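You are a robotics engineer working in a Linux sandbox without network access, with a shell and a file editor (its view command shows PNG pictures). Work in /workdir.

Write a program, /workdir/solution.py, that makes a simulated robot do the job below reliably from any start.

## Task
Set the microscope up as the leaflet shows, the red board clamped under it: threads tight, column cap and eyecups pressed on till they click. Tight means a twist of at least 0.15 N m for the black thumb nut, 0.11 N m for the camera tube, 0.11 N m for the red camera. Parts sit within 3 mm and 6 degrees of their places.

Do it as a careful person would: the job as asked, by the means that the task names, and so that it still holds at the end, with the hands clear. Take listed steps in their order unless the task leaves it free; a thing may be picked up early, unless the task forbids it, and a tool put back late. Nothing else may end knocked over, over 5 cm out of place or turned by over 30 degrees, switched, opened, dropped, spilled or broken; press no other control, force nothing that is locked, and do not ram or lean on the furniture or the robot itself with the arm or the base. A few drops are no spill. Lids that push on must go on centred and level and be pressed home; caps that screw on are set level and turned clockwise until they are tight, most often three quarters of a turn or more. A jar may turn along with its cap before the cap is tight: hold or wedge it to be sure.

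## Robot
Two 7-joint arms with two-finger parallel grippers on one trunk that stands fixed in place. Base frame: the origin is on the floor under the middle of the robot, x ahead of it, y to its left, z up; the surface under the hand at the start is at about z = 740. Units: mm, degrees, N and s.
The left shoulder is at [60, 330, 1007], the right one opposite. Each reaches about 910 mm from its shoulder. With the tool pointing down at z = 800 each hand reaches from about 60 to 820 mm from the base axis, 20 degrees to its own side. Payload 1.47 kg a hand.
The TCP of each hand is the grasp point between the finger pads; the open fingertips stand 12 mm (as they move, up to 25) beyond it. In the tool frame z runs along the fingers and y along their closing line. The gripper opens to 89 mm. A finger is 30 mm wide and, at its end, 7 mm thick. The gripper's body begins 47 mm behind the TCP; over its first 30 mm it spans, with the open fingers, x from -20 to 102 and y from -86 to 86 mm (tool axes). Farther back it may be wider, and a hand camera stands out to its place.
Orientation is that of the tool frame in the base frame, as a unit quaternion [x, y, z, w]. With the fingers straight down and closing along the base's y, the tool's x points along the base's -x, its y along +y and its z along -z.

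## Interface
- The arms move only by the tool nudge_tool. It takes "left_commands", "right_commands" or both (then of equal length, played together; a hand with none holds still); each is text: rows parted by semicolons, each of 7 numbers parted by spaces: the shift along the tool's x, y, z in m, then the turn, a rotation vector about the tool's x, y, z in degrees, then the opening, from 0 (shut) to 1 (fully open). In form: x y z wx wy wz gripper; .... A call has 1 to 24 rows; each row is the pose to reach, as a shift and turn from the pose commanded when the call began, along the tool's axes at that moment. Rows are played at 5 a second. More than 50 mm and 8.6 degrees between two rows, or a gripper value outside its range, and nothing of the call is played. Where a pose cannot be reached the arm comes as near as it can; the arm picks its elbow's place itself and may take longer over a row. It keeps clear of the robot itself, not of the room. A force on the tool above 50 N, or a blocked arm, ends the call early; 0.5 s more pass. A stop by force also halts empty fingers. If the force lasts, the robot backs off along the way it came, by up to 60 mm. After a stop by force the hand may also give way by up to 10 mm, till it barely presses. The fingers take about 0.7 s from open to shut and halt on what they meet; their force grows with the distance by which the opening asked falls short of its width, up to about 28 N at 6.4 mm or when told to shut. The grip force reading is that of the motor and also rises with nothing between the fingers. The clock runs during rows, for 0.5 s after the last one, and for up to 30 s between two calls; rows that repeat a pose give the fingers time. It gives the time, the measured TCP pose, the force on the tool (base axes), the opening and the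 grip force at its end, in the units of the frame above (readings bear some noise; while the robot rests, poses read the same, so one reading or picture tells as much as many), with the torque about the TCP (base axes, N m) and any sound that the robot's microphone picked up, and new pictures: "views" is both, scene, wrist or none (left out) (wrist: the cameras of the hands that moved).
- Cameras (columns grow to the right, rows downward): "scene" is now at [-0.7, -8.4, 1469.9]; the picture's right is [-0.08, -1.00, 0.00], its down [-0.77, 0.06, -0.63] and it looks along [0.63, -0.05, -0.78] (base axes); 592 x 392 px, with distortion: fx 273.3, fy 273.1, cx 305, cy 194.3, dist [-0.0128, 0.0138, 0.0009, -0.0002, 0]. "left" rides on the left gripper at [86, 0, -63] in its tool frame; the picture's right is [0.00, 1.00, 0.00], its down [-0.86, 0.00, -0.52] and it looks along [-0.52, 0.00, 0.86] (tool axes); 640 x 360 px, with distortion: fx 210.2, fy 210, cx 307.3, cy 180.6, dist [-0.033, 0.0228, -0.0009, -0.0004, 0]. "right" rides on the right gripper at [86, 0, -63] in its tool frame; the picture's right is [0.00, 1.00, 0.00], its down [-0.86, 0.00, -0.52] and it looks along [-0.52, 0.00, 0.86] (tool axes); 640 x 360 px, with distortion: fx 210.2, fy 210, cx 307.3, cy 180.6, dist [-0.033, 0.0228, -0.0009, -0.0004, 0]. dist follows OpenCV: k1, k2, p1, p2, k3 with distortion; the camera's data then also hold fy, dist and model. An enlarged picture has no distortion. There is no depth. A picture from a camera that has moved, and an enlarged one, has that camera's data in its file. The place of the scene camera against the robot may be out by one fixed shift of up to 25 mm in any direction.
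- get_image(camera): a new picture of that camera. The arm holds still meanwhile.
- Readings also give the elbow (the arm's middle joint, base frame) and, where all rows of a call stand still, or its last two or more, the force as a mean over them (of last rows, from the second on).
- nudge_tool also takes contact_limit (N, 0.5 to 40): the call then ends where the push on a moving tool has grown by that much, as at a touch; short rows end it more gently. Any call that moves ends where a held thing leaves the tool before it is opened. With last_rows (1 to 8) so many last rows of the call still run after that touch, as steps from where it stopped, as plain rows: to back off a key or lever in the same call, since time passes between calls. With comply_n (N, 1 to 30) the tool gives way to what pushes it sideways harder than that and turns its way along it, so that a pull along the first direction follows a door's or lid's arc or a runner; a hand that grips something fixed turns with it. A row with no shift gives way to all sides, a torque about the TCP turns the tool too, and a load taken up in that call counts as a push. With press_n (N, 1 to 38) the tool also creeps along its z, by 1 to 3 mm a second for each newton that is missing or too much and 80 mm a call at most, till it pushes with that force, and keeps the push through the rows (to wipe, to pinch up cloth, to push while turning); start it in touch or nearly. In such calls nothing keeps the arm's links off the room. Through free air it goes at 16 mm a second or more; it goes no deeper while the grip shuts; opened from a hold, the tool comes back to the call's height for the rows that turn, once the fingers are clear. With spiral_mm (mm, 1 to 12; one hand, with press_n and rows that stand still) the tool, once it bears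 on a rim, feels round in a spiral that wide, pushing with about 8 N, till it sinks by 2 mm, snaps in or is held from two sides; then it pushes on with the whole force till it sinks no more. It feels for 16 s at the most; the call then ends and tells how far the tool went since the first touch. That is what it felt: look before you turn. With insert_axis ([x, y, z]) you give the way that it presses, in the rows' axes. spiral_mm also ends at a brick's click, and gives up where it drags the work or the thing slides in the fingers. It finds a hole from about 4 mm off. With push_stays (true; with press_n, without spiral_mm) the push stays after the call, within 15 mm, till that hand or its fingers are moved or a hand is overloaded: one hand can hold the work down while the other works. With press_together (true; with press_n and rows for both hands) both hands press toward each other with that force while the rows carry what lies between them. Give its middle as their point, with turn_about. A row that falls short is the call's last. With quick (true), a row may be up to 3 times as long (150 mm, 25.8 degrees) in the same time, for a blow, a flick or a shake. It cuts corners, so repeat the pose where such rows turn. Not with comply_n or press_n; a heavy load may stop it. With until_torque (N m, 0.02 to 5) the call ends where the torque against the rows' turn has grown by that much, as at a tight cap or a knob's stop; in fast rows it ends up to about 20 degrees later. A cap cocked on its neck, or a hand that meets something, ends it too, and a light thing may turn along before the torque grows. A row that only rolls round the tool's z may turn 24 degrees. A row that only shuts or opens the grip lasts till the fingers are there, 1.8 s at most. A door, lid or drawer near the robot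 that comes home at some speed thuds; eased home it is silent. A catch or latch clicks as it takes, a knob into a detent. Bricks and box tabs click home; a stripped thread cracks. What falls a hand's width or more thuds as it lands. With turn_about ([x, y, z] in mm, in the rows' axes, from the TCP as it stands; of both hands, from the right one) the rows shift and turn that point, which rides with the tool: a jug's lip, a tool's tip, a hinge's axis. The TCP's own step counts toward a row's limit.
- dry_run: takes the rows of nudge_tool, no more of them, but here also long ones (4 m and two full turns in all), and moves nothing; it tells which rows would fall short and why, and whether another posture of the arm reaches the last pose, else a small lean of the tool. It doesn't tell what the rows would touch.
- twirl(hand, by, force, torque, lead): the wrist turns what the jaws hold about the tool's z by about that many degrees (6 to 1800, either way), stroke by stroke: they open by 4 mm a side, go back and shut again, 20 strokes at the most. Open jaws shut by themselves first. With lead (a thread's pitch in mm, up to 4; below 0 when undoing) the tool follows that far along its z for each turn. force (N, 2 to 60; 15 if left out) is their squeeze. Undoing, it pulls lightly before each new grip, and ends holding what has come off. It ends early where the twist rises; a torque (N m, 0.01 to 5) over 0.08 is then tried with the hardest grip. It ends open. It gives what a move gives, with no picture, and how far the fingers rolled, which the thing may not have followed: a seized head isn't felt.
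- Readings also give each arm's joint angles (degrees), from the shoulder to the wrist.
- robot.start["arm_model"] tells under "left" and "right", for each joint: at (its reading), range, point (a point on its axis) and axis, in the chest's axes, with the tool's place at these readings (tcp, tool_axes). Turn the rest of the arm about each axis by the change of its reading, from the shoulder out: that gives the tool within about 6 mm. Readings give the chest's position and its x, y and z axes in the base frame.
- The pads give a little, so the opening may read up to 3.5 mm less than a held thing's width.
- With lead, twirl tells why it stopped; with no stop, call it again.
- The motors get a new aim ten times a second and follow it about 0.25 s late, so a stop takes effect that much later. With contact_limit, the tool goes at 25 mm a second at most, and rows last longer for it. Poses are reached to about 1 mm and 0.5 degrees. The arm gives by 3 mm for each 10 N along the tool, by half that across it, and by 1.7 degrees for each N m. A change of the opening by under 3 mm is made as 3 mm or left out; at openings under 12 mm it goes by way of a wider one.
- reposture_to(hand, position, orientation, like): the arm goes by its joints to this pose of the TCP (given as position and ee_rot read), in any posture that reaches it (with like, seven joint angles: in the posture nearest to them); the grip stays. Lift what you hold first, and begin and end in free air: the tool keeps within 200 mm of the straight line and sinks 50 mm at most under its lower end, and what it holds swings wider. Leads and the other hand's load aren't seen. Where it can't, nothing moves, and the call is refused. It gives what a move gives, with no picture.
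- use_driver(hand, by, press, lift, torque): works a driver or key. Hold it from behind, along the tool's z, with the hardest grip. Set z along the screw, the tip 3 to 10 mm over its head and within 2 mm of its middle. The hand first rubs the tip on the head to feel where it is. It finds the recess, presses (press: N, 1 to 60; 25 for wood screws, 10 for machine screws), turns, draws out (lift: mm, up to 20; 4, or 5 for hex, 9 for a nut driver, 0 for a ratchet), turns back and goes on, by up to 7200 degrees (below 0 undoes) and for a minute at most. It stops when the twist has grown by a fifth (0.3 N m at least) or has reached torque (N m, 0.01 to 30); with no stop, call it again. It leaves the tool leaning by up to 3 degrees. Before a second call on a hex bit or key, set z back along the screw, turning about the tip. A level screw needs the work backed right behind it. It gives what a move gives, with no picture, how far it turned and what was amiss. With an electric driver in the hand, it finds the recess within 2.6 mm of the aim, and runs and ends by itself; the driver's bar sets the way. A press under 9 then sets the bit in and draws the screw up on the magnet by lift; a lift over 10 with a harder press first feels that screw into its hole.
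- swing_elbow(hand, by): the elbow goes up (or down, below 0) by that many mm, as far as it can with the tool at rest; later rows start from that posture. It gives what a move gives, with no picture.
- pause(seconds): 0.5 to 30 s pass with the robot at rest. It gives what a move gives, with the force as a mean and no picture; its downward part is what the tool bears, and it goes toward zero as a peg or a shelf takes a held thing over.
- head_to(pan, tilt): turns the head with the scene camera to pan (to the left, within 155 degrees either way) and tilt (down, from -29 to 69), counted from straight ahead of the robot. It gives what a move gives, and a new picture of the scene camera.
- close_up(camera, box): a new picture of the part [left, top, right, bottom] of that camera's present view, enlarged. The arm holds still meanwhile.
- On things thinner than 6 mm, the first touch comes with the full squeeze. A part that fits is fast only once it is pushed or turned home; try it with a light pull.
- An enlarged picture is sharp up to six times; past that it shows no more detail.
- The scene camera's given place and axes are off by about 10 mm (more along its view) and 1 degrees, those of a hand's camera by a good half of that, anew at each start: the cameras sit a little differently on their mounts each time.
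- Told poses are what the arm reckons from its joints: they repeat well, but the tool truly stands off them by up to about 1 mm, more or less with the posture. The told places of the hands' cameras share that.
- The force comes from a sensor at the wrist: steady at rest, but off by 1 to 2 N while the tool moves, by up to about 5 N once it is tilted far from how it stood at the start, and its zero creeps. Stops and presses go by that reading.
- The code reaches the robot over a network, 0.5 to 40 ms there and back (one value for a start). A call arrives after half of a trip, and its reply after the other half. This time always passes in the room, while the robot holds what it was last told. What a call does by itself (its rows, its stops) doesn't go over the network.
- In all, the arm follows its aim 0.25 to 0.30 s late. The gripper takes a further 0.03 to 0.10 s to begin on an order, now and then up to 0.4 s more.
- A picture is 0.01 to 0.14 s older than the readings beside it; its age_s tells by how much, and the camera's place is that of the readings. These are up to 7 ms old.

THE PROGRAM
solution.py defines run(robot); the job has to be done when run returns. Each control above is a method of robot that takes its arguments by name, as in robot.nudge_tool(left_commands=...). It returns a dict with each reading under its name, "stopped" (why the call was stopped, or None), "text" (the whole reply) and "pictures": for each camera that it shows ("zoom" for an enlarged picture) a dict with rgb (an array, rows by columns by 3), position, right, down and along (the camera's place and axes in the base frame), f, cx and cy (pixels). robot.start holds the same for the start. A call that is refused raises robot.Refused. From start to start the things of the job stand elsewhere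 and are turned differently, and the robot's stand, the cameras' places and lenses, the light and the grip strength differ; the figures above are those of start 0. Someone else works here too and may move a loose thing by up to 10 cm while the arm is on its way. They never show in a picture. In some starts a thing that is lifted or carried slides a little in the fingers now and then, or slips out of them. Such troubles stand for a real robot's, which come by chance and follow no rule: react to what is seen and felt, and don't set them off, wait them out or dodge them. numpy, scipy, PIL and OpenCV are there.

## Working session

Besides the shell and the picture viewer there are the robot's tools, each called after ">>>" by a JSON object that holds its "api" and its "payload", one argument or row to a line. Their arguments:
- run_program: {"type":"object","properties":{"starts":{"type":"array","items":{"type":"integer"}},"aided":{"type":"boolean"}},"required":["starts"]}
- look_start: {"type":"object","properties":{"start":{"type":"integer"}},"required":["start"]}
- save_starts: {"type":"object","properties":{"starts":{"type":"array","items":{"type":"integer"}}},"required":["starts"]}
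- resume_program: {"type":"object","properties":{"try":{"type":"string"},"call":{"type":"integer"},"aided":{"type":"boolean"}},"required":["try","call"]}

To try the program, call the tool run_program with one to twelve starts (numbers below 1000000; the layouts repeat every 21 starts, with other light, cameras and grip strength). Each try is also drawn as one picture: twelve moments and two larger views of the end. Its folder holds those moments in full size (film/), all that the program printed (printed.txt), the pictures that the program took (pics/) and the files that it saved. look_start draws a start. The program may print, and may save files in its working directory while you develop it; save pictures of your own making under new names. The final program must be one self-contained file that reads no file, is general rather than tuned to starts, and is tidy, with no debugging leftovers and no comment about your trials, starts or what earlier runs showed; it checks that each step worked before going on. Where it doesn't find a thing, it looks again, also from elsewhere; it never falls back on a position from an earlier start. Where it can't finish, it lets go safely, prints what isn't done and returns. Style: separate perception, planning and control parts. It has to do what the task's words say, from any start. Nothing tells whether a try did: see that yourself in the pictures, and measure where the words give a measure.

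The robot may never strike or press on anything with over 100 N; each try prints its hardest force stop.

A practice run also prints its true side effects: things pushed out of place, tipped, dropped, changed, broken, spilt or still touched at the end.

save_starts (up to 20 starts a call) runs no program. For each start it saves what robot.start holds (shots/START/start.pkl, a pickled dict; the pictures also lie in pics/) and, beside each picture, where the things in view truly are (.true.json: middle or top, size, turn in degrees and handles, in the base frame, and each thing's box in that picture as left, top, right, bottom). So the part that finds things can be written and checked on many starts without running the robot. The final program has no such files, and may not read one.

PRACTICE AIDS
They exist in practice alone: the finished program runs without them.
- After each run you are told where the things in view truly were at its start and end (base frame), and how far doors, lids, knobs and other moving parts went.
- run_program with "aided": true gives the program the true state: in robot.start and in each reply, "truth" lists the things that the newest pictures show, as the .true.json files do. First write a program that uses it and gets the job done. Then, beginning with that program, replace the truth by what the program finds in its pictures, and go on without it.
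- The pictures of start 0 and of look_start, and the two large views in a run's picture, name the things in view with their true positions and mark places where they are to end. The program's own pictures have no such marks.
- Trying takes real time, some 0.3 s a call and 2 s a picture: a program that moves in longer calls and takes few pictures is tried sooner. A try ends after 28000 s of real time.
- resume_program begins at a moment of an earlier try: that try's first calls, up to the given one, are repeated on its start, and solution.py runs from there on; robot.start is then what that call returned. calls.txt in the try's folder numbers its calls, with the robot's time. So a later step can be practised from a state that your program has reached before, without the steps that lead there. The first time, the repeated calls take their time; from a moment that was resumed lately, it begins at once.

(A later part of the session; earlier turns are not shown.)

>>> {"api": "run_program", "payload": {
  "starts": [0,1,2,4,5,8,10,12,13,14,15,16],
  "aided": true
}}

```text
start 0: the program ran to its end; ended at 2181 s after 1103 calls; force stops 0; side effects: none; picture: runs/024_start0/film.png
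truly, at the start (base frame, mm): blue board holder middle [656.0, -306.0, 757.0], turned -91.0 degrees; red logic board middle [552.0, -295.0, 755.0], turned -90.0 degrees; toe clamp middle [552.0, -375.0, 757.0], turned -90.0 degrees; toe clamp middle [552.0, -442.0, 757.0], turned -90.0 degrees; height sleeve middle [465.0, 262.0, 795.0], turned 3.0 degrees; focus arm middle [771.0, 369.0, 774.0], turned 81.0 degrees; zoom body middle [820.0, 143.0, 794.0], turned -128.0 degrees; binocular head middle [458.0, 147.0, 785.0], turned 8.0 degrees; eyepiece middle [463.0, 372.0, 764.0], turned 115.0 degrees; eyepiece middle [453.0, -24.0, 764.0], turned 3.0 degrees; spot lamp middle [700.0, -414.0, 787.0], turned -12.0 degrees; spot lamp middle [781.0, -247.0, 787.0], turned -15.0 degrees; black thumb nut middle [814.0, -65.0, 746.0], turned -76.0 degrees; black thumb nut middle [498.0, -590.0, 746.0], turned 148.0 degrees; column cap middle [426.0, -233.0, 748.0], turned -29.0 degrees; rubber eyecup middle [578.0, -616.0, 747.0], turned 32.0 degrees
truly, at the end (base frame, mm): blue board holder middle [602.0, -90.0, 777.0], turned -90.0 degrees; red logic board middle [602.0, -90.0, 776.0], turned -90.0 degrees; toe clamp middle [602.0, -47.0, 780.0], turned 91.0 degrees; toe clamp middle [602.0, -134.0, 780.0], turned 88.0 degrees; height sleeve middle [699.0, -90.0, 825.0], turned -90.0 degrees; focus arm middle [645.0, -90.0, 909.0], turned -90.0 degrees; zoom body middle [610.0, -90.0, 915.0], turned -91.0 degrees; binocular head middle [588.0, -89.0, 993.0], turned -92.0 degrees; eyepiece middle [550.0, -57.0, 1034.0], turned 113.0 degrees; eyepiece middle [548.0, -119.0, 1033.0], turned -18.0 degrees; spot lamp middle [602.0, -173.0, 807.0], turned 90.0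 degrees; spot lamp middle [602.0, -6.0, 807.0], turned -90.0 degrees; black thumb nut middle [602.0, -46.0, 791.0], turned -67.0 degrees; black thumb nut middle [602.0, -134.0, 791.0], turned -4.0 degrees; column cap middle [699.0, -90.0, 953.0], turned -180.0 degrees; rubber eyecup middle [535.0, -119.0, 1055.0], turned 14.0 degrees
563 cap: it does not go in
670 head: it slipped out of the fingers
714 head: it has slid too far in the fingers
1103 The microscope is set up.
1103 calls 1103 placed 19 real 3824s

start 1: the program ran to its end; ended at 2067 s after 1075 calls; force stops 0; side effects: none; picture: runs/024_start1/film.png
truly, at the start (base frame, mm): blue board holder middle [643.0, -396.0, 757.0], turned 98.0 degrees; red logic board middle [542.0, -252.0, 755.0], turned -91.0 degrees; toe clamp middle [541.0, -332.0, 757.0], turned -91.0 degrees; toe clamp middle [540.0, -399.0, 757.0], turned -91.0 degrees; height sleeve middle [895.0, 180.0, 795.0], turned 159.0 degrees; focus arm middle [706.0, 392.0, 777.0], turned 71.0 degrees; zoom body middle [694.0, 234.0, 794.0], turned 2.0 degrees; binocular head middle [472.0, 65.0, 785.0], turned 0.0 degrees; eyepiece middle [479.0, 453.0, 764.0], turned 7.0 degrees; eyepiece middle [649.0, 147.0, 764.0], turned -34.0 degrees; spot lamp middle [683.0, -535.0, 787.0], turned 14.0 degrees; spot lamp middle [725.0, -294.0, 787.0], turned -32.0 degrees; black thumb nut middle [453.0, -28.0, 746.0], turned -55.0 degrees; black thumb nut middle [631.0, -208.0, 746.0], turned 43.0 degrees; column cap middle [501.0, -113.0, 748.0], turned -153.0 degrees; rubber eyecup middle [467.0, -255.0, 753.0], turned 91.0 degrees
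truly, at the end (base frame, mm): blue board holder middle [601.0, -40.0, 777.0], turned 89.0 degrees; red logic board middle [602.0, -40.0, 776.0], turned -91.0 degrees; toe clamp middle [602.0, 4.0, 780.0], turned 88.0 degrees; toe clamp middle [600.0, -84.0, 780.0], turned -89.0 degrees; height sleeve middle [699.0, -40.0, 825.0], turned -1.0 degrees; focus arm middle [644.0, -40.0, 909.0], turned -90.0 degrees; zoom body middle [609.0, -40.0, 915.0], turned -91.0 degrees; binocular head middle [587.0, -39.0, 993.0], turned -92.0 degrees; eyepiece middle [549.0, -7.0, 1033.0], turned 75.0 degrees; eyepiece middle [547.0, -68.0, 1033.0], turned -19.0 degrees; spot lamp middle [601.0, -124.0, 807.0], turned 90.0 degrees; spot lamp middle [601.0, 44.0, 807.0], turned -90.0 degrees; black thumb nut middle [602.0, 4.0, 791.0], turned -102.0 degrees; black thumb nut middle [601.0, -84.0, 791.0], turned 177.0 degrees; column cap middle [698.0, -40.0, 953.0], turned 90.0 degrees; rubber eyecup middle [536.0, -6.0, 1055.0], turned -12.0 degrees
251 right nut: the fingers did not get hold of it
478 sleeve: the fingers met something
661 cap: it does not go in
1075 The microscope is set up.
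1075 calls 1075 placed 19 real 3690s

start 2: the program ran to its end; ended at 1694 s after 902 calls; force stops 0; side effects: none; picture: runs/024_start2/film.png
truly, at the start (base frame, mm): blue board holder middle [674.0, -278.0, 757.0], turned -94.0 degrees; red logic board middle [551.0, -235.0, 755.0], turned -86.0 degrees; toe clamp middle [556.0, -315.0, 757.0], turned -86.0 degrees; toe clamp middle [561.0, -382.0, 757.0], turned -86.0 degrees; height sleeve middle [778.0, 52.0, 795.0], turned -73.0 degrees; focus arm middle [805.0, 246.0, 778.0], turned -13.0 degrees; zoom body middle [565.0, 347.0, 794.0], turned 59.0 degrees; binocular head middle [461.0, 166.0, 791.0], turned 91.0 degrees; eyepiece middle [719.0, 421.0, 764.0], turned -67.0 degrees; eyepiece middle [486.0, 84.0, 764.0], turned -172.0 degrees; spot lamp middle [661.0, -416.0, 787.0], turned 69.0 degrees; spot lamp middle [833.0, -246.0, 787.0], turned -89.0 degrees; black thumb nut middle [508.0, -527.0, 746.0], turned 90.0 degrees; black thumb nut middle [477.0, -5.0, 746.0], turned -38.0 degrees; column cap middle [438.0, -294.0, 752.0], turned 0.0 degrees; rubber eyecup middle [452.0, -124.0, 747.0], turned -32.0 degrees
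truly, at the end (base frame, mm): blue board holder middle [602.0, -40.0, 777.0], turned -90.0 degrees; red logic board middle [602.0, -40.0, 776.0], turned -90.0 degrees; toe clamp middle [603.0, 3.0, 780.0], turned -91.0 degrees; toe clamp middle [601.0, -83.0, 780.0], turned -90.0 degrees; height sleeve middle [699.0, -40.0, 825.0], turned 0.0 degrees; focus arm middle [645.0, -40.0, 909.0], turned -90.0 degrees; zoom body middle [610.0, -40.0, 915.0], turned -90.0 degrees; binocular head middle [588.0, -40.0, 993.0], turned -91.0 degrees; eyepiece middle [549.0, -8.0, 1033.0], turned 48.0 degrees; eyepiece middle [548.0, -70.0, 1033.0], turned -79.0 degrees; spot lamp middle [602.0, -124.0, 807.0], turned 90.0 degrees; spot lamp middle [602.0, 43.0, 807.0], turned -90.0 degrees; black thumb nut middle [602.0, -84.0, 791.0], turned -151.0 degrees; black thumb nut middle [602.0, 4.0, 791.0], turned 2.0 degrees; column cap middle [699.0, -40.0, 953.0], turned -180.0 degrees; rubber eyecup middle [537.0, -8.0, 1055.0], turned -119.0 degrees
902 The microscope is set up.
902 calls 902 placed 19 real 3137s

start 4: the program ran to its end; ended at 1900 s after 997 calls; force stops 0; side effects: none; picture: runs/024_start4/film.png
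truly, at the start (base frame, mm): blue board holder middle [829.0, -121.0, 757.0], turned 76.0 degrees; red logic board middle [552.0, -345.0, 755.0], turned -90.0 degrees; toe clamp middle [552.0, -425.0, 757.0], turned -90.0 degrees; toe clamp middle [552.0, -492.0, 757.0], turned -90.0 degrees; height sleeve middle [839.0, 51.0, 795.0], turned 84.0 degrees; focus arm middle [679.0, 296.0, 776.0], turned -70.0 degrees; zoom body middle [658.0, 96.0, 794.0], turned 144.0 degrees; binocular head middle [470.0, 234.0, 785.0], turned 5.0 degrees; eyepiece middle [530.0, 367.0, 764.0], turned -53.0 degrees; eyepiece middle [494.0, -143.0, 764.0], turned 101.0 degrees; spot lamp middle [630.0, -304.0, 787.0], turned -46.0 degrees; spot lamp middle [676.0, -464.0, 787.0], turned 81.0 degrees; black thumb nut middle [450.0, -648.0, 746.0], turned -46.0 degrees; black thumb nut middle [743.0, -295.0, 746.0], turned -150.0 degrees; column cap middle [744.0, -534.0, 748.0], turned 57.0 degrees; rubber eyecup middle [490.0, -513.0, 753.0], turned -69.0 degrees
truly, at the end (base frame, mm): blue board holder middle [602.0, -140.0, 777.0], turned 90.0 degrees; red logic board middle [602.0, -140.0, 776.0], turned -90.0 degrees; toe clamp middle [603.0, -97.0, 780.0], turned -90.0 degrees; toe clamp middle [602.0, -184.0, 780.0], turned -90.0 degrees; height sleeve middle [699.0, -140.0, 825.0], turned -1.0 degrees; focus arm middle [645.0, -140.0, 909.0], turned -90.0 degrees; zoom body middle [609.0, -140.0, 915.0], turned -91.0 degrees; binocular head middle [588.0, -140.0, 993.0], turned -91.0 degrees; eyepiece middle [549.0, -108.0, 1033.0], turned -21.0 degrees; eyepiece middle [548.0, -170.0, 1033.0], turned -86.0 degrees; spot lamp middle [602.0, -56.0, 807.0], turned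 -90.0 degrees; spot lamp middle [602.0, -223.0, 807.0], turned 90.0 degrees; black thumb nut middle [602.0, -184.0, 791.0], turned 105.0 degrees; black thumb nut middle [602.0, -96.0, 791.0], turned -126.0 degrees; column cap middle [699.0, -140.0, 953.0], turned 90.0 degrees; rubber eyecup middle [536.0, -169.0, 1055.0], turned -65.0 degrees
155 left nut: the fingers did not get hold of it
997 The microscope is set up.
997 calls 997 placed 19 real 3409s

start 5: the program ran to its end; ended at 1870 s after 915 calls; force stops 0; side effects: ms cup0 on the floor; picture: runs/024_start5/film.png
truly, at the start (base frame, mm): blue board holder middle [725.0, -346.0, 757.0], turned 0.0 degrees; red logic board middle [552.0, -145.0, 755.0], turned -90.0 degrees; toe clamp middle [552.0, -225.0, 757.0], turned -90.0 degrees; toe clamp middle [552.0, -292.0, 757.0], turned -90.0 degrees; height sleeve middle [892.0, 304.0, 795.0], turned -135.0 degrees; focus arm middle [825.0, 484.0, 776.0], turned -122.0 degrees; zoom body middle [708.0, 327.0, 794.0], turned 105.0 degrees; binocular head middle [538.0, 270.0, 791.0], turned -18.0 degrees; eyepiece middle [411.0, 343.0, 764.0], turned 30.0 degrees; eyepiece middle [448.0, 455.0, 764.0], turned -108.0 degrees; spot lamp middle [664.0, -179.0, 787.0], turned 174.0 degrees; spot lamp middle [726.0, -268.0, 787.0], turned 81.0 degrees; black thumb nut middle [442.0, -358.0, 750.0], turned 27.0 degrees; black thumb nut middle [844.0, -24.0, 746.0], turned -34.0 degrees; column cap middle [416.0, -309.0, 748.0], turned 176.0 degrees; rubber eyecup middle [438.0, -19.0, 747.0], turned 168.0 degrees
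truly, at the end (base frame, mm): blue board holder middle [602.0, 60.0, 777.0], turned 90.0 degrees; red logic board middle [602.0, 61.0, 776.0], turned -90.0 degrees; toe clamp middle [603.0, 104.0, 780.0], turned -90.0 degrees; toe clamp middle [601.0, 17.0, 780.0], turned 94.0 degrees; height sleeve middle [699.0, 60.0, 825.0], turned 180.0 degrees; focus arm middle [645.0, 60.0, 909.0], turned -90.0 degrees; zoom body middle [609.0, 60.0, 915.0], turned -91.0 degrees; binocular head middle [588.0, 60.0, 993.0], turned -91.0 degrees; eyepiece middle [548.0, 30.0, 1033.0], turned 70.0 degrees; eyepiece middle [549.0, 92.0, 1033.0], turned 21.0 degrees; spot lamp middle [471.0, 75.0, 787.0], turned 0.0 degrees; spot lamp middle [726.0, -268.0, 787.0], turned 81.0 degrees; black thumb nut middle [602.0, 16.0, 791.0], turned -115.0 degrees; black thumb nut middle [602.0, 104.0, 791.0], turned 136.0 degrees; column cap middle [699.0, 60.0, 953.0], turned 0.0 degrees; rubber eyecup middle [746.0, -543.0, 7.0], turned -130.0 degrees
671 left eyecup: it is not in the fingers
748 right eyecup: it is not found, or no hand can take it
781 right eyecup: it is not where it was
813 right eyecup: it is not found, or no hand can take it
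849 right eyecup: it is not found, or no hand can take it
881 right eyecup: it is not where it was
914 right eyecup: it is not found, or no hand can take it
915 Stopped: it is not found, or no hand can take it.
915 Not done: right eyecup; tube; camera; left lamp; right lamp
915 calls 915 placed 14 real 3420s

start 8: the program ran to its end; ended at 1988 s after 959 calls; force stops 0; side effects: none; picture: runs/024_start8/film.png
truly, at the start (base frame, mm): blue board holder middle [682.0, -283.0, 757.0], turned 106.0 degrees; red logic board middle [563.0, -238.0, 755.0], turned -93.0 degrees; toe clamp middle [559.0, -318.0, 757.0], turned -93.0 degrees; toe clamp middle [556.0, -385.0, 757.0], turned -93.0 degrees; height sleeve middle [646.0, 176.0, 795.0], turned -30.0 degrees; focus arm middle [552.0, 363.0, 776.0], turned 85.0 degrees; zoom body middle [879.0, 27.0, 794.0], turned -51.0 degrees; binocular head middle [819.0, 166.0, 785.0], turned 118.0 degrees; eyepiece middle [492.0, 57.0, 764.0], turned -37.0 degrees; eyepiece middle [447.0, 279.0, 764.0], turned 157.0 degrees; spot lamp middle [783.0, -326.0, 787.0], turned 37.0 degrees; spot lamp middle [793.0, -232.0, 787.0], turned 18.0 degrees; black thumb nut middle [498.0, 0.0, 746.0], turned 97.0 degrees; black thumb nut middle [489.0, -402.0, 752.0], turned -105.0 degrees; column cap middle [766.0, -430.0, 748.0], turned 0.0 degrees; rubber eyecup middle [434.0, -140.0, 747.0], turned -4.0 degrees
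truly, at the end (base frame, mm): blue board holder middle [602.0, -40.0, 777.0], turned 90.0 degrees; red logic board middle [602.0, -39.0, 776.0], turned -90.0 degrees; toe clamp middle [602.0, 4.0, 780.0], turned -92.0 degrees; toe clamp middle [601.0, -83.0, 780.0], turned -88.0 degrees; height sleeve middle [699.0, -40.0, 825.0], turned -90.0 degrees; focus arm middle [645.0, -40.0, 909.0], turned -90.0 degrees; zoom body middle [609.0, -40.0, 915.0], turned -90.0 degrees; binocular head middle [780.0, 415.0, 784.0], turned -94.0 degrees; eyepiece middle [492.0, 57.0, 764.0], turned -37.0 degrees; eyepiece middle [447.0, 279.0, 764.0], turned 157.0 degrees; spot lamp middle [783.0, -326.0, 787.0], turned 37.0 degrees; spot lamp middle [473.0, -26.0, 787.0], turned 0.0 degrees; black thumb nut middle [602.0, 4.0, 791.0], turned 22.0 degrees; black thumb nut middle [602.0, -84.0, 791.0], turned -99.0 degrees; column cap middle [699.0, -40.0, 953.0], turned 0.0 degrees; rubber eyecup middle [434.0, -140.0, 747.0], turned -4.0 degrees
460 left lamp: it slipped out of the fingers
519 tube: it slipped out of the fingers
579 head: it slipped out of the fingers
702 zoom: it slipped out of the fingers
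796 head: it is not found, or no hand can take it
828 head: it is not found, or no hand can take it
860 head: it is not found, or no hand can take it
894 head: it is not found, or no hand can take it
926 head: it is not found, or no hand can take it
958 head: it is not found, or no hand can take it
959 Stopped: it is not found, or no hand can take it.
959 Not done: head; left eyepiece; right eyepiece; left eyecup; right eyecup; tube; camera; left lamp; right lamp
959 calls 959 placed 10 real 3248s

start 10: the program ran to its end; ended at 1966 s after 1021 calls; force stops 0; side effects: none; picture: runs/024_start10/film.png
truly, at the start (base frame, mm): blue board holder middle [655.0, -285.0, 757.0], turned -86.0 degrees; red logic board middle [570.0, -239.0, 755.0], turned -96.0 degrees; toe clamp middle [563.0, -319.0, 757.0], turned -96.0 degrees; toe clamp middle [556.0, -386.0, 757.0], turned -96.0 degrees; height sleeve middle [762.0, 152.0, 795.0], turned 176.0 degrees; focus arm middle [747.0, 349.0, 777.0], turned -102.0 degrees; zoom body middle [699.0, 232.0, 794.0], turned -5.0 degrees; binocular head middle [451.0, 44.0, 785.0], turned -91.0 degrees; eyepiece middle [702.0, 445.0, 764.0], turned 175.0 degrees; spot lamp middle [731.0, -211.0, 787.0], turned 59.0 degrees; spot lamp middle [817.0, -143.0, 787.0], turned 122.0 degrees; black thumb nut middle [504.0, -540.0, 746.0], turned 101.0 degrees; black thumb nut middle [657.0, -451.0, 746.0], turned -7.0 degrees; column cap middle [472.0, -188.0, 752.0], turned -147.0 degrees; rubber eyecup middle [687.0, -534.0, 747.0], turned -16.0 degrees; rubber eyecup middle [447.0, -451.0, 753.0], turned 173.0 degrees
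truly, at the end (base frame, mm): blue board holder middle [602.0, -40.0, 777.0], turned -90.0 degrees; red logic board middle [602.0, -40.0, 776.0], turned -90.0 degrees; toe clamp middle [602.0, 4.0, 780.0], turned -90.0 degrees; toe clamp middle [601.0, -83.0, 780.0], turned -91.0 degrees; height sleeve middle [699.0, -40.0, 825.0], turned 180.0 degrees; focus arm middle [645.0, -40.0, 909.0], turned -90.0 degrees; zoom body middle [609.0, -39.0, 915.0], turned -91.0 degrees; binocular head middle [588.0, -39.0, 993.0], turned -92.0 degrees; eyepiece middle [549.0, -7.0, 1033.0], turned 55.0 degrees; eyepiece middle [547.0, -69.0, 1033.0], turned 61.0 degrees; spot lamp middle [602.0, -123.0, 807.0], turned 90.0 degrees; spot lamp middle [602.0, 44.0, 807.0], turned -91.0 degrees; black thumb nut middle [602.0, -84.0, 791.0], turned 166.0 degrees; black thumb nut middle [602.0, 4.0, 791.0], turned -102.0 degrees; column cap middle [699.0, -40.0, 953.0], turned -90.0 degrees; rubber eyecup middle [535.0, -68.0, 1055.0], turned -110.0 degrees
252 right nut: the fingers did not get hold of it
1021 The microscope is set up.
1021 calls 1021 placed 19 real 3471s

start 12: the program ran to its end; ended at 1855 s after 938 calls; force stops 0; side effects: none; picture: runs/024_start12/film.png
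truly, at the start (base frame, mm): blue board holder middle [662.0, -189.0, 757.0], turned -76.0 degrees; red logic board middle [555.0, -181.0, 755.0], turned -87.0 degrees; toe clamp middle [559.0, -261.0, 757.0], turned -87.0 degrees; toe clamp middle [562.0, -328.0, 757.0], turned -87.0 degrees; height sleeve middle [846.0, 168.0, 795.0], turned -171.0 degrees; focus arm middle [713.0, 530.0, 779.0], turned -152.0 degrees; zoom body middle [829.0, 62.0, 794.0], turned 169.0 degrees; binocular head middle [685.0, 306.0, 785.0], turned -19.0 degrees; eyepiece middle [513.0, 427.0, 764.0], turned 126.0 degrees; eyepiece middle [486.0, 73.0, 764.0], turned -67.0 degrees; spot lamp middle [795.0, -173.0, 787.0], turned 119.0 degrees; spot lamp middle [662.0, -468.0, 787.0], turned -159.0 degrees; black thumb nut middle [744.0, -217.0, 746.0], turned -90.0 degrees; black thumb nut middle [456.0, 137.0, 746.0], turned -18.0 degrees; column cap middle [489.0, -428.0, 753.0], turned -66.0 degrees; rubber eyecup middle [450.0, -43.0, 747.0], turned 91.0 degrees
truly, at the end (base frame, mm): blue board holder middle [602.0, 60.0, 777.0], turned -90.0 degrees; red logic board middle [602.0, 60.0, 776.0], turned -90.0 degrees; toe clamp middle [602.0, 104.0, 780.0], turned -91.0 degrees; toe clamp middle [601.0, 16.0, 780.0], turned 90.0 degrees; height sleeve middle [699.0, 60.0, 825.0], turned 179.0 degrees; focus arm middle [645.0, 60.0, 909.0], turned -90.0 degrees; zoom body middle [609.0, 60.0, 915.0], turned -91.0 degrees; binocular head middle [587.0, 61.0, 993.0], turned -92.0 degrees; eyepiece middle [549.0, 92.0, 1033.0], turned 48.0 degrees; eyepiece middle [547.0, 31.0, 1033.0], turned 75.0 degrees; spot lamp middle [602.0, 144.0, 807.0], turned -90.0 degrees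; spot lamp middle [602.0, -23.0, 807.0], turned 90.0 degrees; black thumb nut middle [602.0, 16.0, 791.0], turned -113.0 degrees; black thumb nut middle [602.0, 104.0, 791.0], turned -167.0 degrees; column cap middle [699.0, 60.0, 953.0], turned 90.0 degrees; rubber eyecup middle [536.0, 93.0, 1055.0], turned -118.0 degrees
605 left eyepiece: it slipped out of the fingers
938 The microscope is set up.
938 calls 938 placed 19 real 3279s

start 13: the program ran to its end; ended at 1086 s after 437 calls; force stops 0; side effects: none; picture: runs/024_start13/film.png
truly, at the start (base frame, mm): blue board holder middle [641.0, -151.0, 757.0], turned -89.0 degrees; red logic board middle [544.0, -178.0, 755.0], turned -93.0 degrees; toe clamp middle [541.0, -258.0, 757.0], turned -93.0 degrees; toe clamp middle [538.0, -324.0, 757.0], turned -93.0 degrees; height sleeve middle [894.0, 216.0, 795.0], turned -171.0 degrees; focus arm middle [701.0, 485.0, 780.0], turned -76.0 degrees; zoom body middle [666.0, 340.0, 794.0], turned 174.0 degrees; binocular head middle [462.0, 84.0, 785.0], turned 100.0 degrees; eyepiece middle [494.0, 481.0, 764.0], turned 106.0 degrees; eyepiece middle [437.0, 485.0, 764.0], turned -10.0 degrees; spot lamp middle [738.0, -179.0, 787.0], turned 118.0 degrees; spot lamp middle [659.0, -393.0, 787.0], turned 158.0 degrees; black thumb nut middle [427.0, -324.0, 750.0], turned -27.0 degrees; black thumb nut middle [811.0, -44.0, 746.0], turned -78.0 degrees; column cap middle [507.0, -429.0, 752.0], turned 72.0 degrees; rubber eyecup middle [774.0, -266.0, 747.0], turned 87.0 degrees
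truly, at the end (base frame, mm): blue board holder middle [602.0, 61.0, 777.0], turned 90.0 degrees; red logic board middle [602.0, 65.0, 777.0], turned -90.0 degrees; toe clamp middle [602.0, 105.0, 782.0], turned 90.0 degrees; toe clamp middle [602.0, 17.0, 780.0], turned 90.0 degrees; height sleeve middle [894.0, 216.0, 795.0], turned -171.0 degrees; focus arm middle [522.0, 400.0, 770.0], turned -90.0 degrees; zoom body middle [666.0, 340.0, 794.0], turned 174.0 degrees; binocular head middle [462.0, 84.0, 785.0], turned 100.0 degrees; eyepiece middle [494.0, 481.0, 764.0], turned 106.0 degrees; eyepiece middle [437.0, 485.0, 764.0], turned -10.0 degrees; spot lamp middle [738.0, -179.0, 787.0], turned 118.0 degrees; spot lamp middle [659.0, -393.0, 787.0], turned 158.0 degrees; black thumb nut middle [521.0, -71.0, 746.0], turned 154.0 degrees; black thumb nut middle [602.0, 105.0, 793.0], turned -63.0 degrees; column cap middle [507.0, -429.0, 752.0], turned 72.0 degrees; rubber eyecup middle [774.0, -266.0, 747.0], turned 87.0 degrees
252 right nut: it slipped out of the fingers
292 right nut: it is not found, or no hand can take it
324 right nut: it is not found, or no hand can take it
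356 right nut: it is not found, or no hand can take it
404 right nut: it is not where it was
436 right nut: it is not found, or no hand can take it
437 Stopped: it is not found, or no hand can take it.
437 Not done: right nut; sleeve; arm; cap; zoom; head; left eyepiece; right eyepiece; left eyecup; right eyecup; tube; camera; left lamp; right lamp
437 calls 437 placed 5 real 3143s

start 14: the program ran to its end; ended at 1788 s after 942 calls; force stops 0; side effects: none; picture: runs/024_start14/film.png
truly, at the start (base frame, mm): blue board holder middle [652.0, -165.0, 757.0], turned -90.0 degrees; red logic board middle [568.0, -163.0, 755.0], turned -94.0 degrees; toe clamp middle [563.0, -243.0, 757.0], turned -94.0 degrees; toe clamp middle [558.0, -310.0, 757.0], turned -94.0 degrees; height sleeve middle [836.0, 111.0, 795.0], turned -14.0 degrees; focus arm middle [710.0, 370.0, 770.0], turned 129.0 degrees; zoom body middle [857.0, 256.0, 794.0], turned 126.0 degrees; binocular head middle [446.0, 109.0, 785.0], turned -9.0 degrees; eyepiece middle [469.0, 454.0, 764.0], turned 46.0 degrees; eyepiece middle [641.0, 253.0, 764.0], turned -152.0 degrees; spot lamp middle [806.0, -91.0, 787.0], turned -124.0 degrees; spot lamp middle [734.0, -229.0, 787.0], turned 94.0 degrees; black thumb nut middle [492.0, -28.0, 746.0], turned -95.0 degrees; black thumb nut middle [784.0, -278.0, 746.0], turned 13.0 degrees; column cap middle [745.0, -131.0, 748.0], turned -27.0 degrees; rubber eyecup middle [461.0, -278.0, 753.0], turned 52.0 degrees
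truly, at the end (base frame, mm): blue board holder middle [602.0, 60.0, 777.0], turned -90.0 degrees; red logic board middle [602.0, 60.0, 776.0], turned -91.0 degrees; toe clamp middle [602.0, 104.0, 780.0], turned -90.0 degrees; toe clamp middle [601.0, 16.0, 780.0], turned 90.0 degrees; height sleeve middle [699.0, 61.0, 825.0], turned 0.0 degrees; focus arm middle [645.0, 60.0, 909.0], turned -90.0 degrees; zoom body middle [609.0, 61.0, 915.0], turned -91.0 degrees; binocular head middle [588.0, 61.0, 993.0], turned -92.0 degrees; eyepiece middle [550.0, 93.0, 1034.0], turned 146.0 degrees; eyepiece middle [548.0, 31.0, 1033.0], turned -171.0 degrees; spot lamp middle [602.0, 144.0, 807.0], turned -90.0 degrees; spot lamp middle [602.0, -23.0, 807.0], turned 90.0 degrees; black thumb nut middle [602.0, 104.0, 791.0], turned -64.0 degrees; black thumb nut middle [602.0, 16.0, 791.0], turned 103.0 degrees; column cap middle [699.0, 60.0, 953.0], turned 0.0 degrees; rubber eyecup middle [537.0, 94.0, 1055.0], turned -65.0 degrees
942 The microscope is set up.
942 calls 942 placed 19 real 3350s

start 15: the program ran to its end; ended at 1228 s after 608 calls; force stops 0; side effects: none; picture: runs/024_start15/film.png
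truly, at the start (base frame, mm): blue board holder middle [667.0, -243.0, 757.0], turned -84.0 degrees; red logic board middle [535.0, -244.0, 755.0], turned -80.0 degrees; toe clamp middle [548.0, -323.0, 757.0], turned -80.0 degrees; toe clamp middle [560.0, -389.0, 757.0], turned -80.0 degrees; height sleeve middle [884.0, 8.0, 795.0], turned 139.0 degrees; focus arm middle [721.0, 386.0, 776.0], turned 40.0 degrees; zoom body middle [743.0, 166.0, 794.0], turned -174.0 degrees; binocular head middle [449.0, 240.0, 785.0], turned 153.0 degrees; eyepiece middle [855.0, 242.0, 764.0], turned -45.0 degrees; eyepiece middle [498.0, 422.0, 764.0], turned -118.0 degrees; spot lamp middle [771.0, -340.0, 787.0], turned 173.0 degrees; spot lamp middle [779.0, -259.0, 787.0], turned -51.0 degrees; black thumb nut middle [474.0, 69.0, 746.0], turned -68.0 degrees; black thumb nut middle [511.0, -559.0, 746.0], turned -20.0 degrees; column cap middle [721.0, -437.0, 748.0], turned -63.0 degrees; rubber eyecup middle [436.0, -54.0, 747.0], turned 107.0 degrees
truly, at the end (base frame, mm): blue board holder middle [602.0, -40.0, 777.0], turned -90.0 degrees; red logic board middle [602.0, -40.0, 776.0], turned -90.0 degrees; toe clamp middle [602.0, 4.0, 780.0], turned 88.0 degrees; toe clamp middle [601.0, -84.0, 780.0], turned 90.0 degrees; height sleeve middle [884.0, 8.0, 795.0], turned 139.0 degrees; focus arm middle [721.0, 386.0, 776.0], turned 40.0 degrees; zoom body middle [743.0, 166.0, 794.0], turned -174.0 degrees; binocular head middle [449.0, 240.0, 785.0], turned 153.0 degrees; eyepiece middle [855.0, 242.0, 764.0], turned -45.0 degrees; eyepiece middle [498.0, 422.0, 764.0], turned -118.0 degrees; spot lamp middle [771.0, -340.0, 787.0], turned 173.0 degrees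; spot lamp middle [779.0, -259.0, 787.0], turned -51.0 degrees; black thumb nut middle [602.0, 4.0, 791.0], turned -88.0 degrees; black thumb nut middle [602.0, -84.0, 791.0], turned 58.0 degrees; column cap middle [721.0, -437.0, 748.0], turned -63.0 degrees; rubber eyecup middle [436.0, -54.0, 747.0], turned 107.0 degrees
252 right nut: the fingers did not get hold of it
465 sleeve: it is not found, or no hand can take it
493 sleeve: it is not found, or no hand can take it
521 sleeve: it is not found, or no hand can take it
551 sleeve: it is not found, or no hand can take it
579 sleeve: it is not found, or no hand can take it
607 sleeve: it is not found, or no hand can take it
608 Stopped: it is not found, or no hand can take it.
608 Not done: sleeve; arm; cap; zoom; head; left eyepiece; right eyepiece; left eyecup; right eyecup; tube; camera; left lamp; right lamp
608 calls 608 placed 6 real 3447s

start 16: the program ran to its end; ended at 2051 s after 1076 calls; force stops 0; side effects: none; picture: runs/024_start16/film.png
truly, at the start (base frame, mm): blue board holder middle [788.0, -361.0, 757.0], turned -168.0 degrees; red logic board middle [552.0, -345.0, 755.0], turned -90.0 degrees; toe clamp middle [552.0, -425.0, 757.0], turned -90.0 degrees; toe clamp middle [552.0, -492.0, 757.0], turned -90.0 degrees; height sleeve middle [478.0, -119.0, 795.0], turned -14.0 degrees; focus arm middle [829.0, 211.0, 774.0], turned -94.0 degrees; zoom body middle [701.0, 38.0, 794.0], turned -113.0 degrees; binocular head middle [475.0, 56.0, 791.0], turned 171.0 degrees; eyepiece middle [548.0, 321.0, 764.0], turned -42.0 degrees; eyepiece middle [495.0, 197.0, 764.0], turned -145.0 degrees; spot lamp middle [804.0, -442.0, 787.0], turned 163.0 degrees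; spot lamp middle [662.0, -570.0, 787.0], turned -53.0 degrees; black thumb nut middle [439.0, -346.0, 747.0], turned 135.0 degrees; black thumb nut middle [439.0, -624.0, 746.0], turned 179.0 degrees; column cap middle [436.0, -454.0, 752.0], turned -84.0 degrees; rubber eyecup middle [792.0, -267.0, 747.0], turned 7.0 degrees
truly, at the end (base frame, mm): blue board holder middle [602.0, -140.0, 777.0], turned -90.0 degrees; red logic board middle [602.0, -140.0, 776.0], turned -90.0 degrees; toe clamp middle [603.0, -96.0, 780.0], turned -90.0 degrees; toe clamp middle [601.0, -183.0, 780.0], turned -90.0 degrees; height sleeve middle [699.0, -140.0, 825.0], turned 180.0 degrees; focus arm middle [645.0, -140.0, 909.0], turned -90.0 degrees; zoom body middle [609.0, -139.0, 915.0], turned -91.0 degrees; binocular head middle [588.0, -139.0, 993.0], turned -92.0 degrees; eyepiece middle [550.0, -106.0, 1033.0], turned -96.0 degrees; eyepiece middle [547.0, -168.0, 1033.0], turned -52.0 degrees; spot lamp middle [602.0, -57.0, 807.0], turned -90.0 degrees; spot lamp middle [602.0, -223.0, 807.0], turned 91.0 degrees; black thumb nut middle [602.0, -96.0, 791.0], turned -133.0 degrees; black thumb nut middle [602.0, -184.0, 791.0], turned -100.0 degrees; column cap middle [699.0, -140.0, 953.0], turned 90.0 degrees; rubber eyecup middle [537.0, -106.0, 1055.0], turned -160.0 degrees
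739 right eyecup: it is not in the fingers
817 tube: it slipped out of the fingers
1076 The microscope is set up.
1076 calls 1076 placed 19 real 3536s
```

```bash
cat /tmp/p5.txt; pgrep -fa p5.py; cd /workdir/dev; for d in ../runs/024_start*; do echo "${d##*_}: $(grep ' screw' $d/log.txt | awk '{printf "%s/%s ", $2, $9}')"; done
```

```text
holder tilt 0 up [0. 0. 1.] 1/l8 2/l7 1/l7 8s
holder tilt 90 up [-1. -0.  0.] 2/l47 2/l49 NO@0(560,354) 29s
holder tilt 90 up [ 0. -1. -0.] 1/l49 1/l48 1/l48 11s
holder tilt 138 up [ 0.7  0.  -0.7] NO@0(535,369) NO@0(696,-311) NO@0(666,-345) 24s
holder tilt 180 up [-0. -0. -1.] 2/l49 3/l59 3/l49 51s
board tilt 0 up [0. 0. 1.] NO@0(537,364) NO@0(517,389) NO@0(767,34) 9s
board tilt 90 up [ 1. -0.  0.] NO@0(654,400) LOOP LOOP 517s
board tilt 90 up [-1.  0. -0.] LOOP NO@0(742,125) LOOP 166s
board tilt 90 up [0. 1. 0.] NO@1(690,149) NO@1(763,148) NO@0(720,109) 68s
board tilt 168 up [-0.2  0.1 -1. ] NO@0(520,323) NO@0(773,-158) NO@0(530,307) 24s
board tilt 168 up [ 0.2  0.1 -1. ] NO@0(722,128) NO@0(708,84) NO@0(666,-279) 25s
board tilt 90 up [ 0. -1. -0.] NO@2(665,-350) NO@1(709,-382) NO@0(615,58) 35s
clamp tilt 0 up [0. 0. 1.] 1/l0 1/l7 1/l0 3s
clamp tilt 90 up [ 1.  0. -0.] NO@0(730,86) NO@0(701,-333) NO@0(556,352) 16s
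clamp tilt 90 up [0. 1. 0.] 4/l61 3/l54 3/l59 57s
nut tilt 0 up [0. 0. 1.] 1/l0 1/l8 1/l0 12s
nut tilt 90 up [ 0.9 -0.5 -0. ] 3/l59 3/l62 3/l59 104s
nut tilt 180 up [ 0.  0. -1.] NO@0(736,117) 3/l62 NO@0(516,-26) 272s
nut tilt 41 up [-0.6  0.3  0.8] 1/l35 1/l21 1/l35 31s
sleeve tilt 0 up [0. 0. 1.] 1/l27 1/l27 1/l42 36s
sleeve tilt 90 up [-1. -0.  0.] 2/l49 2/l47 2/l49 337s
arm tilt 0 up [0. 0. 1.] 1/l34 2/l35 1/l27 17s
arm tilt 90 up [-1. -0.  0.] 2/l49 NO@0(779,-28) NO@0(662,-276) 102s
arm tilt 90 up [ 0. -1. -0.] 2/l49 1/l50 2/l48 39s
arm tilt 119 up [ 0.  -0.9 -0.5] NO@0(657,-315) 2/l50 2/l48 70s
arm tilt 165 up [ 0.3 -0.  -1. ] NO@0(464,291) NO@0(445,247) NO@0(729,146) 40s
arm tilt 96 up [-0.2  1.  -0.1] NO@0(757,-363) 1/l59 NO@0(632,390) 62s
arm tilt 90 up [ 1.  0. -0.] 2/l57 2/l48 NO@0(762,385) 36s
arm tilt 119 up [ 0.   0.9 -0.5] NO@0(677,146) 2/l59 NO@0(681,-323) 57s
cap tilt 0 up [0. 0. 1.] 1/l15 1/l14 1/l27 5s
cap tilt 90 up [ 1.  0. -0.] 1/l48 2/l48 2/l48 14s
cap tilt 180 up [-0.  0. -1.] NO@0(721,147) NO@0(472,36) NO@0(488,311) 34s
zoom tilt 0 up [0. 0. 1.] 2/l7 1/l14 1/l7 23s
zoom tilt 113 up [-0.9 -0.  -0.4] 2/l48 2/l48 2/l48 115s
zoom tilt 180 up [-0. -0. -1.] NO@0(481,297) NO@0(714,135) NO@0(523,250) 209s
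zoom tilt 90 up [-1.  0. -0.] 2/l48 2/l48 2/l48 85s
zoom tilt 65 up [-0.9 -0.   0.4] 2/l42 1/l41 1/l43 34s
zoom tilt 90 up [1.  0.3 0. ] 2/l50 3/l50 2/l49 111s
zoom tilt 90 up [ 0.3 -1.   0. ] 2/l49 1/l49 2/l49 84s
zoom tilt 82 up [ 1.  -0.3  0.1] 4/l49 2/l42 2/l42 121s
zoom tilt 82 up [-0.6  0.8  0.1] 1/l51 1/l59 1/l49 50s
zoom tilt 90 up [-0.3 -1.   0. ] 2/l50 2/l61 2/l60 93s
zoom tilt 90 up [-0.6 -0.8 -0. ] 2/l60 2/l49 2/l48 57s
zoom tilt 90 up [0.7 0.7 0. ] 3/l50 2/l47 2/l50 44s
zoom tilt 82 up [ 0.7 -0.7  0.1] 2/l60 2/l51 2/l50 51s
zoom tilt 90 up [0.3 1.  0. ] 1/l49 1/l59 2/l60 26s
zoom tilt 82 up [-0.3  1.   0.1] NO@0(689,-303) 2/l50 1/l41 57s
head tilt 0 up [0. 0. 1.] 2/l0 1/l21 1/l21 4s
head tilt 90 up [-1. -0.  0.] NO@0(442,103) NO@0(541,383) 1/l61 91s
head tilt 90 up [-0.4 -0.9  0. ] 3/l62 3/l62 NO@0(473,221) 43s
head tilt 35 up [ 0.  -0.6  0.8] 1/l40 1/l43 2/l40 5s
head tilt 38 up [ 0.6 -0.   0.8] 1/l52 1/l52 1/l52 3s
head tilt 72 up [ 1.  -0.   0.3] 2/l44 2/l49 2/l37 17s
head tilt 52 up [-0.3 -0.7  0.6] NO@0(719,-325) 1/l48 1/l48 7s
head tilt 130 up [-0.4  0.7 -0.6] NO@0(697,-277) NO@0(462,-198) NO@0(621,-319) 102s
head tilt 44 up [-0.7 -0.   0.7] 1/l21 2/l27 1/l27 5s
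head tilt 90 up [-0.9 -0.5  0. ] 2/l61 NO@0(470,192) NO@0(481,208) 21s
head tilt 150 up [ 0.5  0.  -0.9] NO@0(760,45) NO@0(743,360) NO@0(483,-162) 94s
head tilt 162 up [-0.3  0.  -0.9] NO@0(659,-317) 3/l61 2/l61 124s
head tilt 29 up [0.2 0.4 0.9] 2/l49 1/l44 1/l44 5s
head tilt 52 up [-0.3  0.7  0.6] 2/l38 2/l39 1/l48 5s
head tilt 102 up [-0.3  0.9 -0.2] NO@0(443,72) NO@0(663,-288) NO@0(540,322) 23s
head tilt 90 up [-0.9  0.5 -0. ] NO@0(445,284) NO@0(732,164) NO@0(470,59) 48s
head tilt 130 up [-0.4 -0.7 -0.6] NO@0(725,-318) NO@0(753,118) NO@0(536,238) 136s
eyepiece tilt 0 up [0. 0. 1.] 1/l29 1/l29 1/l21 3s
eyepiece tilt 90 up [0.7 0.7 0. ] 2/l47 1/l55 1/l42 10s
eyepiece tilt 180 up [-0.  0. -1.] NO@0(706,-244) NO@0(776,-149) NO@0(673,-273) 10s
eyecup tilt 0 up [0. 0. 1.] 1/l29 1/l29 1/l29 3s
eyecup tilt 80 up [ 1.  -0.   0.2] 1/l55 1/l44 1/l42 11s
eyecup tilt 180 up [ 0. -0. -1.] NO@0(635,-283) NO@0(716,178) NO@0(735,-352) 15s
tube tilt 0 up [0. 0. 1.] 1/l27 1/l35 1/l8 8s
tube tilt 90 up [0. 1. 0.] 3/l59 2/l59 4/l59 36s
tube tilt 180 up [ 0. -0. -1.] NO@0(525,351) 3/l59 NO@0(736,-332) 63s
camera tilt 0 up [0. 0. 1.] 1/l15 1/l34 2/l34 7s
camera tilt 90 up [1. 0. 0.] 2/l50 1/l50 2/l50 29s
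camera tilt 90 up [0.7 0.7 0. ] 2/l50 2/l50 2/l50 18s
camera tilt 125 up [ 0.6 -0.6 -0.6] 2/l50 2/l50 2/l50 14s
camera tilt 49 up [0.  0.8 0.7] 1/l35 1/l34 1/l34 1s
camera tilt 180 up [ 0.  0. -1.] 2/l60 2/l59 2/l60 10s
lamp tilt 0 up [0. 0. 1.] 1/l7 1/l7 1/l27 6s
lamp tilt 90 up [0. 1. 0.] NO@0(785,7) 3/l47 2/l59 30s
lamp tilt 146 up [-0.6  0.  -0.8] NO@0(765,-220) 2/l42 2/l47 33s
lamp tilt 72 up [-1.   0.   0.3] 2/l44 1/l41 2/l37 27s
lamp tilt 77 up [-0.8 -0.5  0.2] NO@0(726,-258) 1/l59 1/l42 69s
lamp tilt 90 up [ 1.  0. -0.] NO@0(637,-277) NO@0(785,-222) 2/l48 20s
lamp tilt 90 up [ 0. -1. -0.] 2/l49 2/l59 NO@0(636,211) 25s
start0: 0.079/24 0.234/24 0.26/1 0.167/11 0.166/11 
start1: 0.084/23 0.19/24 0.251/1 0.19/11 0.169/11 
start10: 0.09/24 0.257/25 0.19/1 0.23/13 0.174/12 
start12: 0.076/23 0.228/24 0.24/1 0.168/11 0.186/13 
start13: 0.074/16 
start14: 0.094/24 0.228/24 0.239/1 0.18/11 0.177/11 
start15: 0.074/24 0.235/24 0.241/1 
start16: 0.077/24 0.228/25 0.237/1 0.18/11 0.167/12 
start2: 0.073/24 0.189/24 0.173/1 0.178/11 0.173/11 
start4: 0.088/24 0.189/25 0.23/2 0.17/11 0.185/12 
start5: 0.083/24 0.233/24 0.198/1 
start8: 0.071/23 0.269/24 0.23/1 
```

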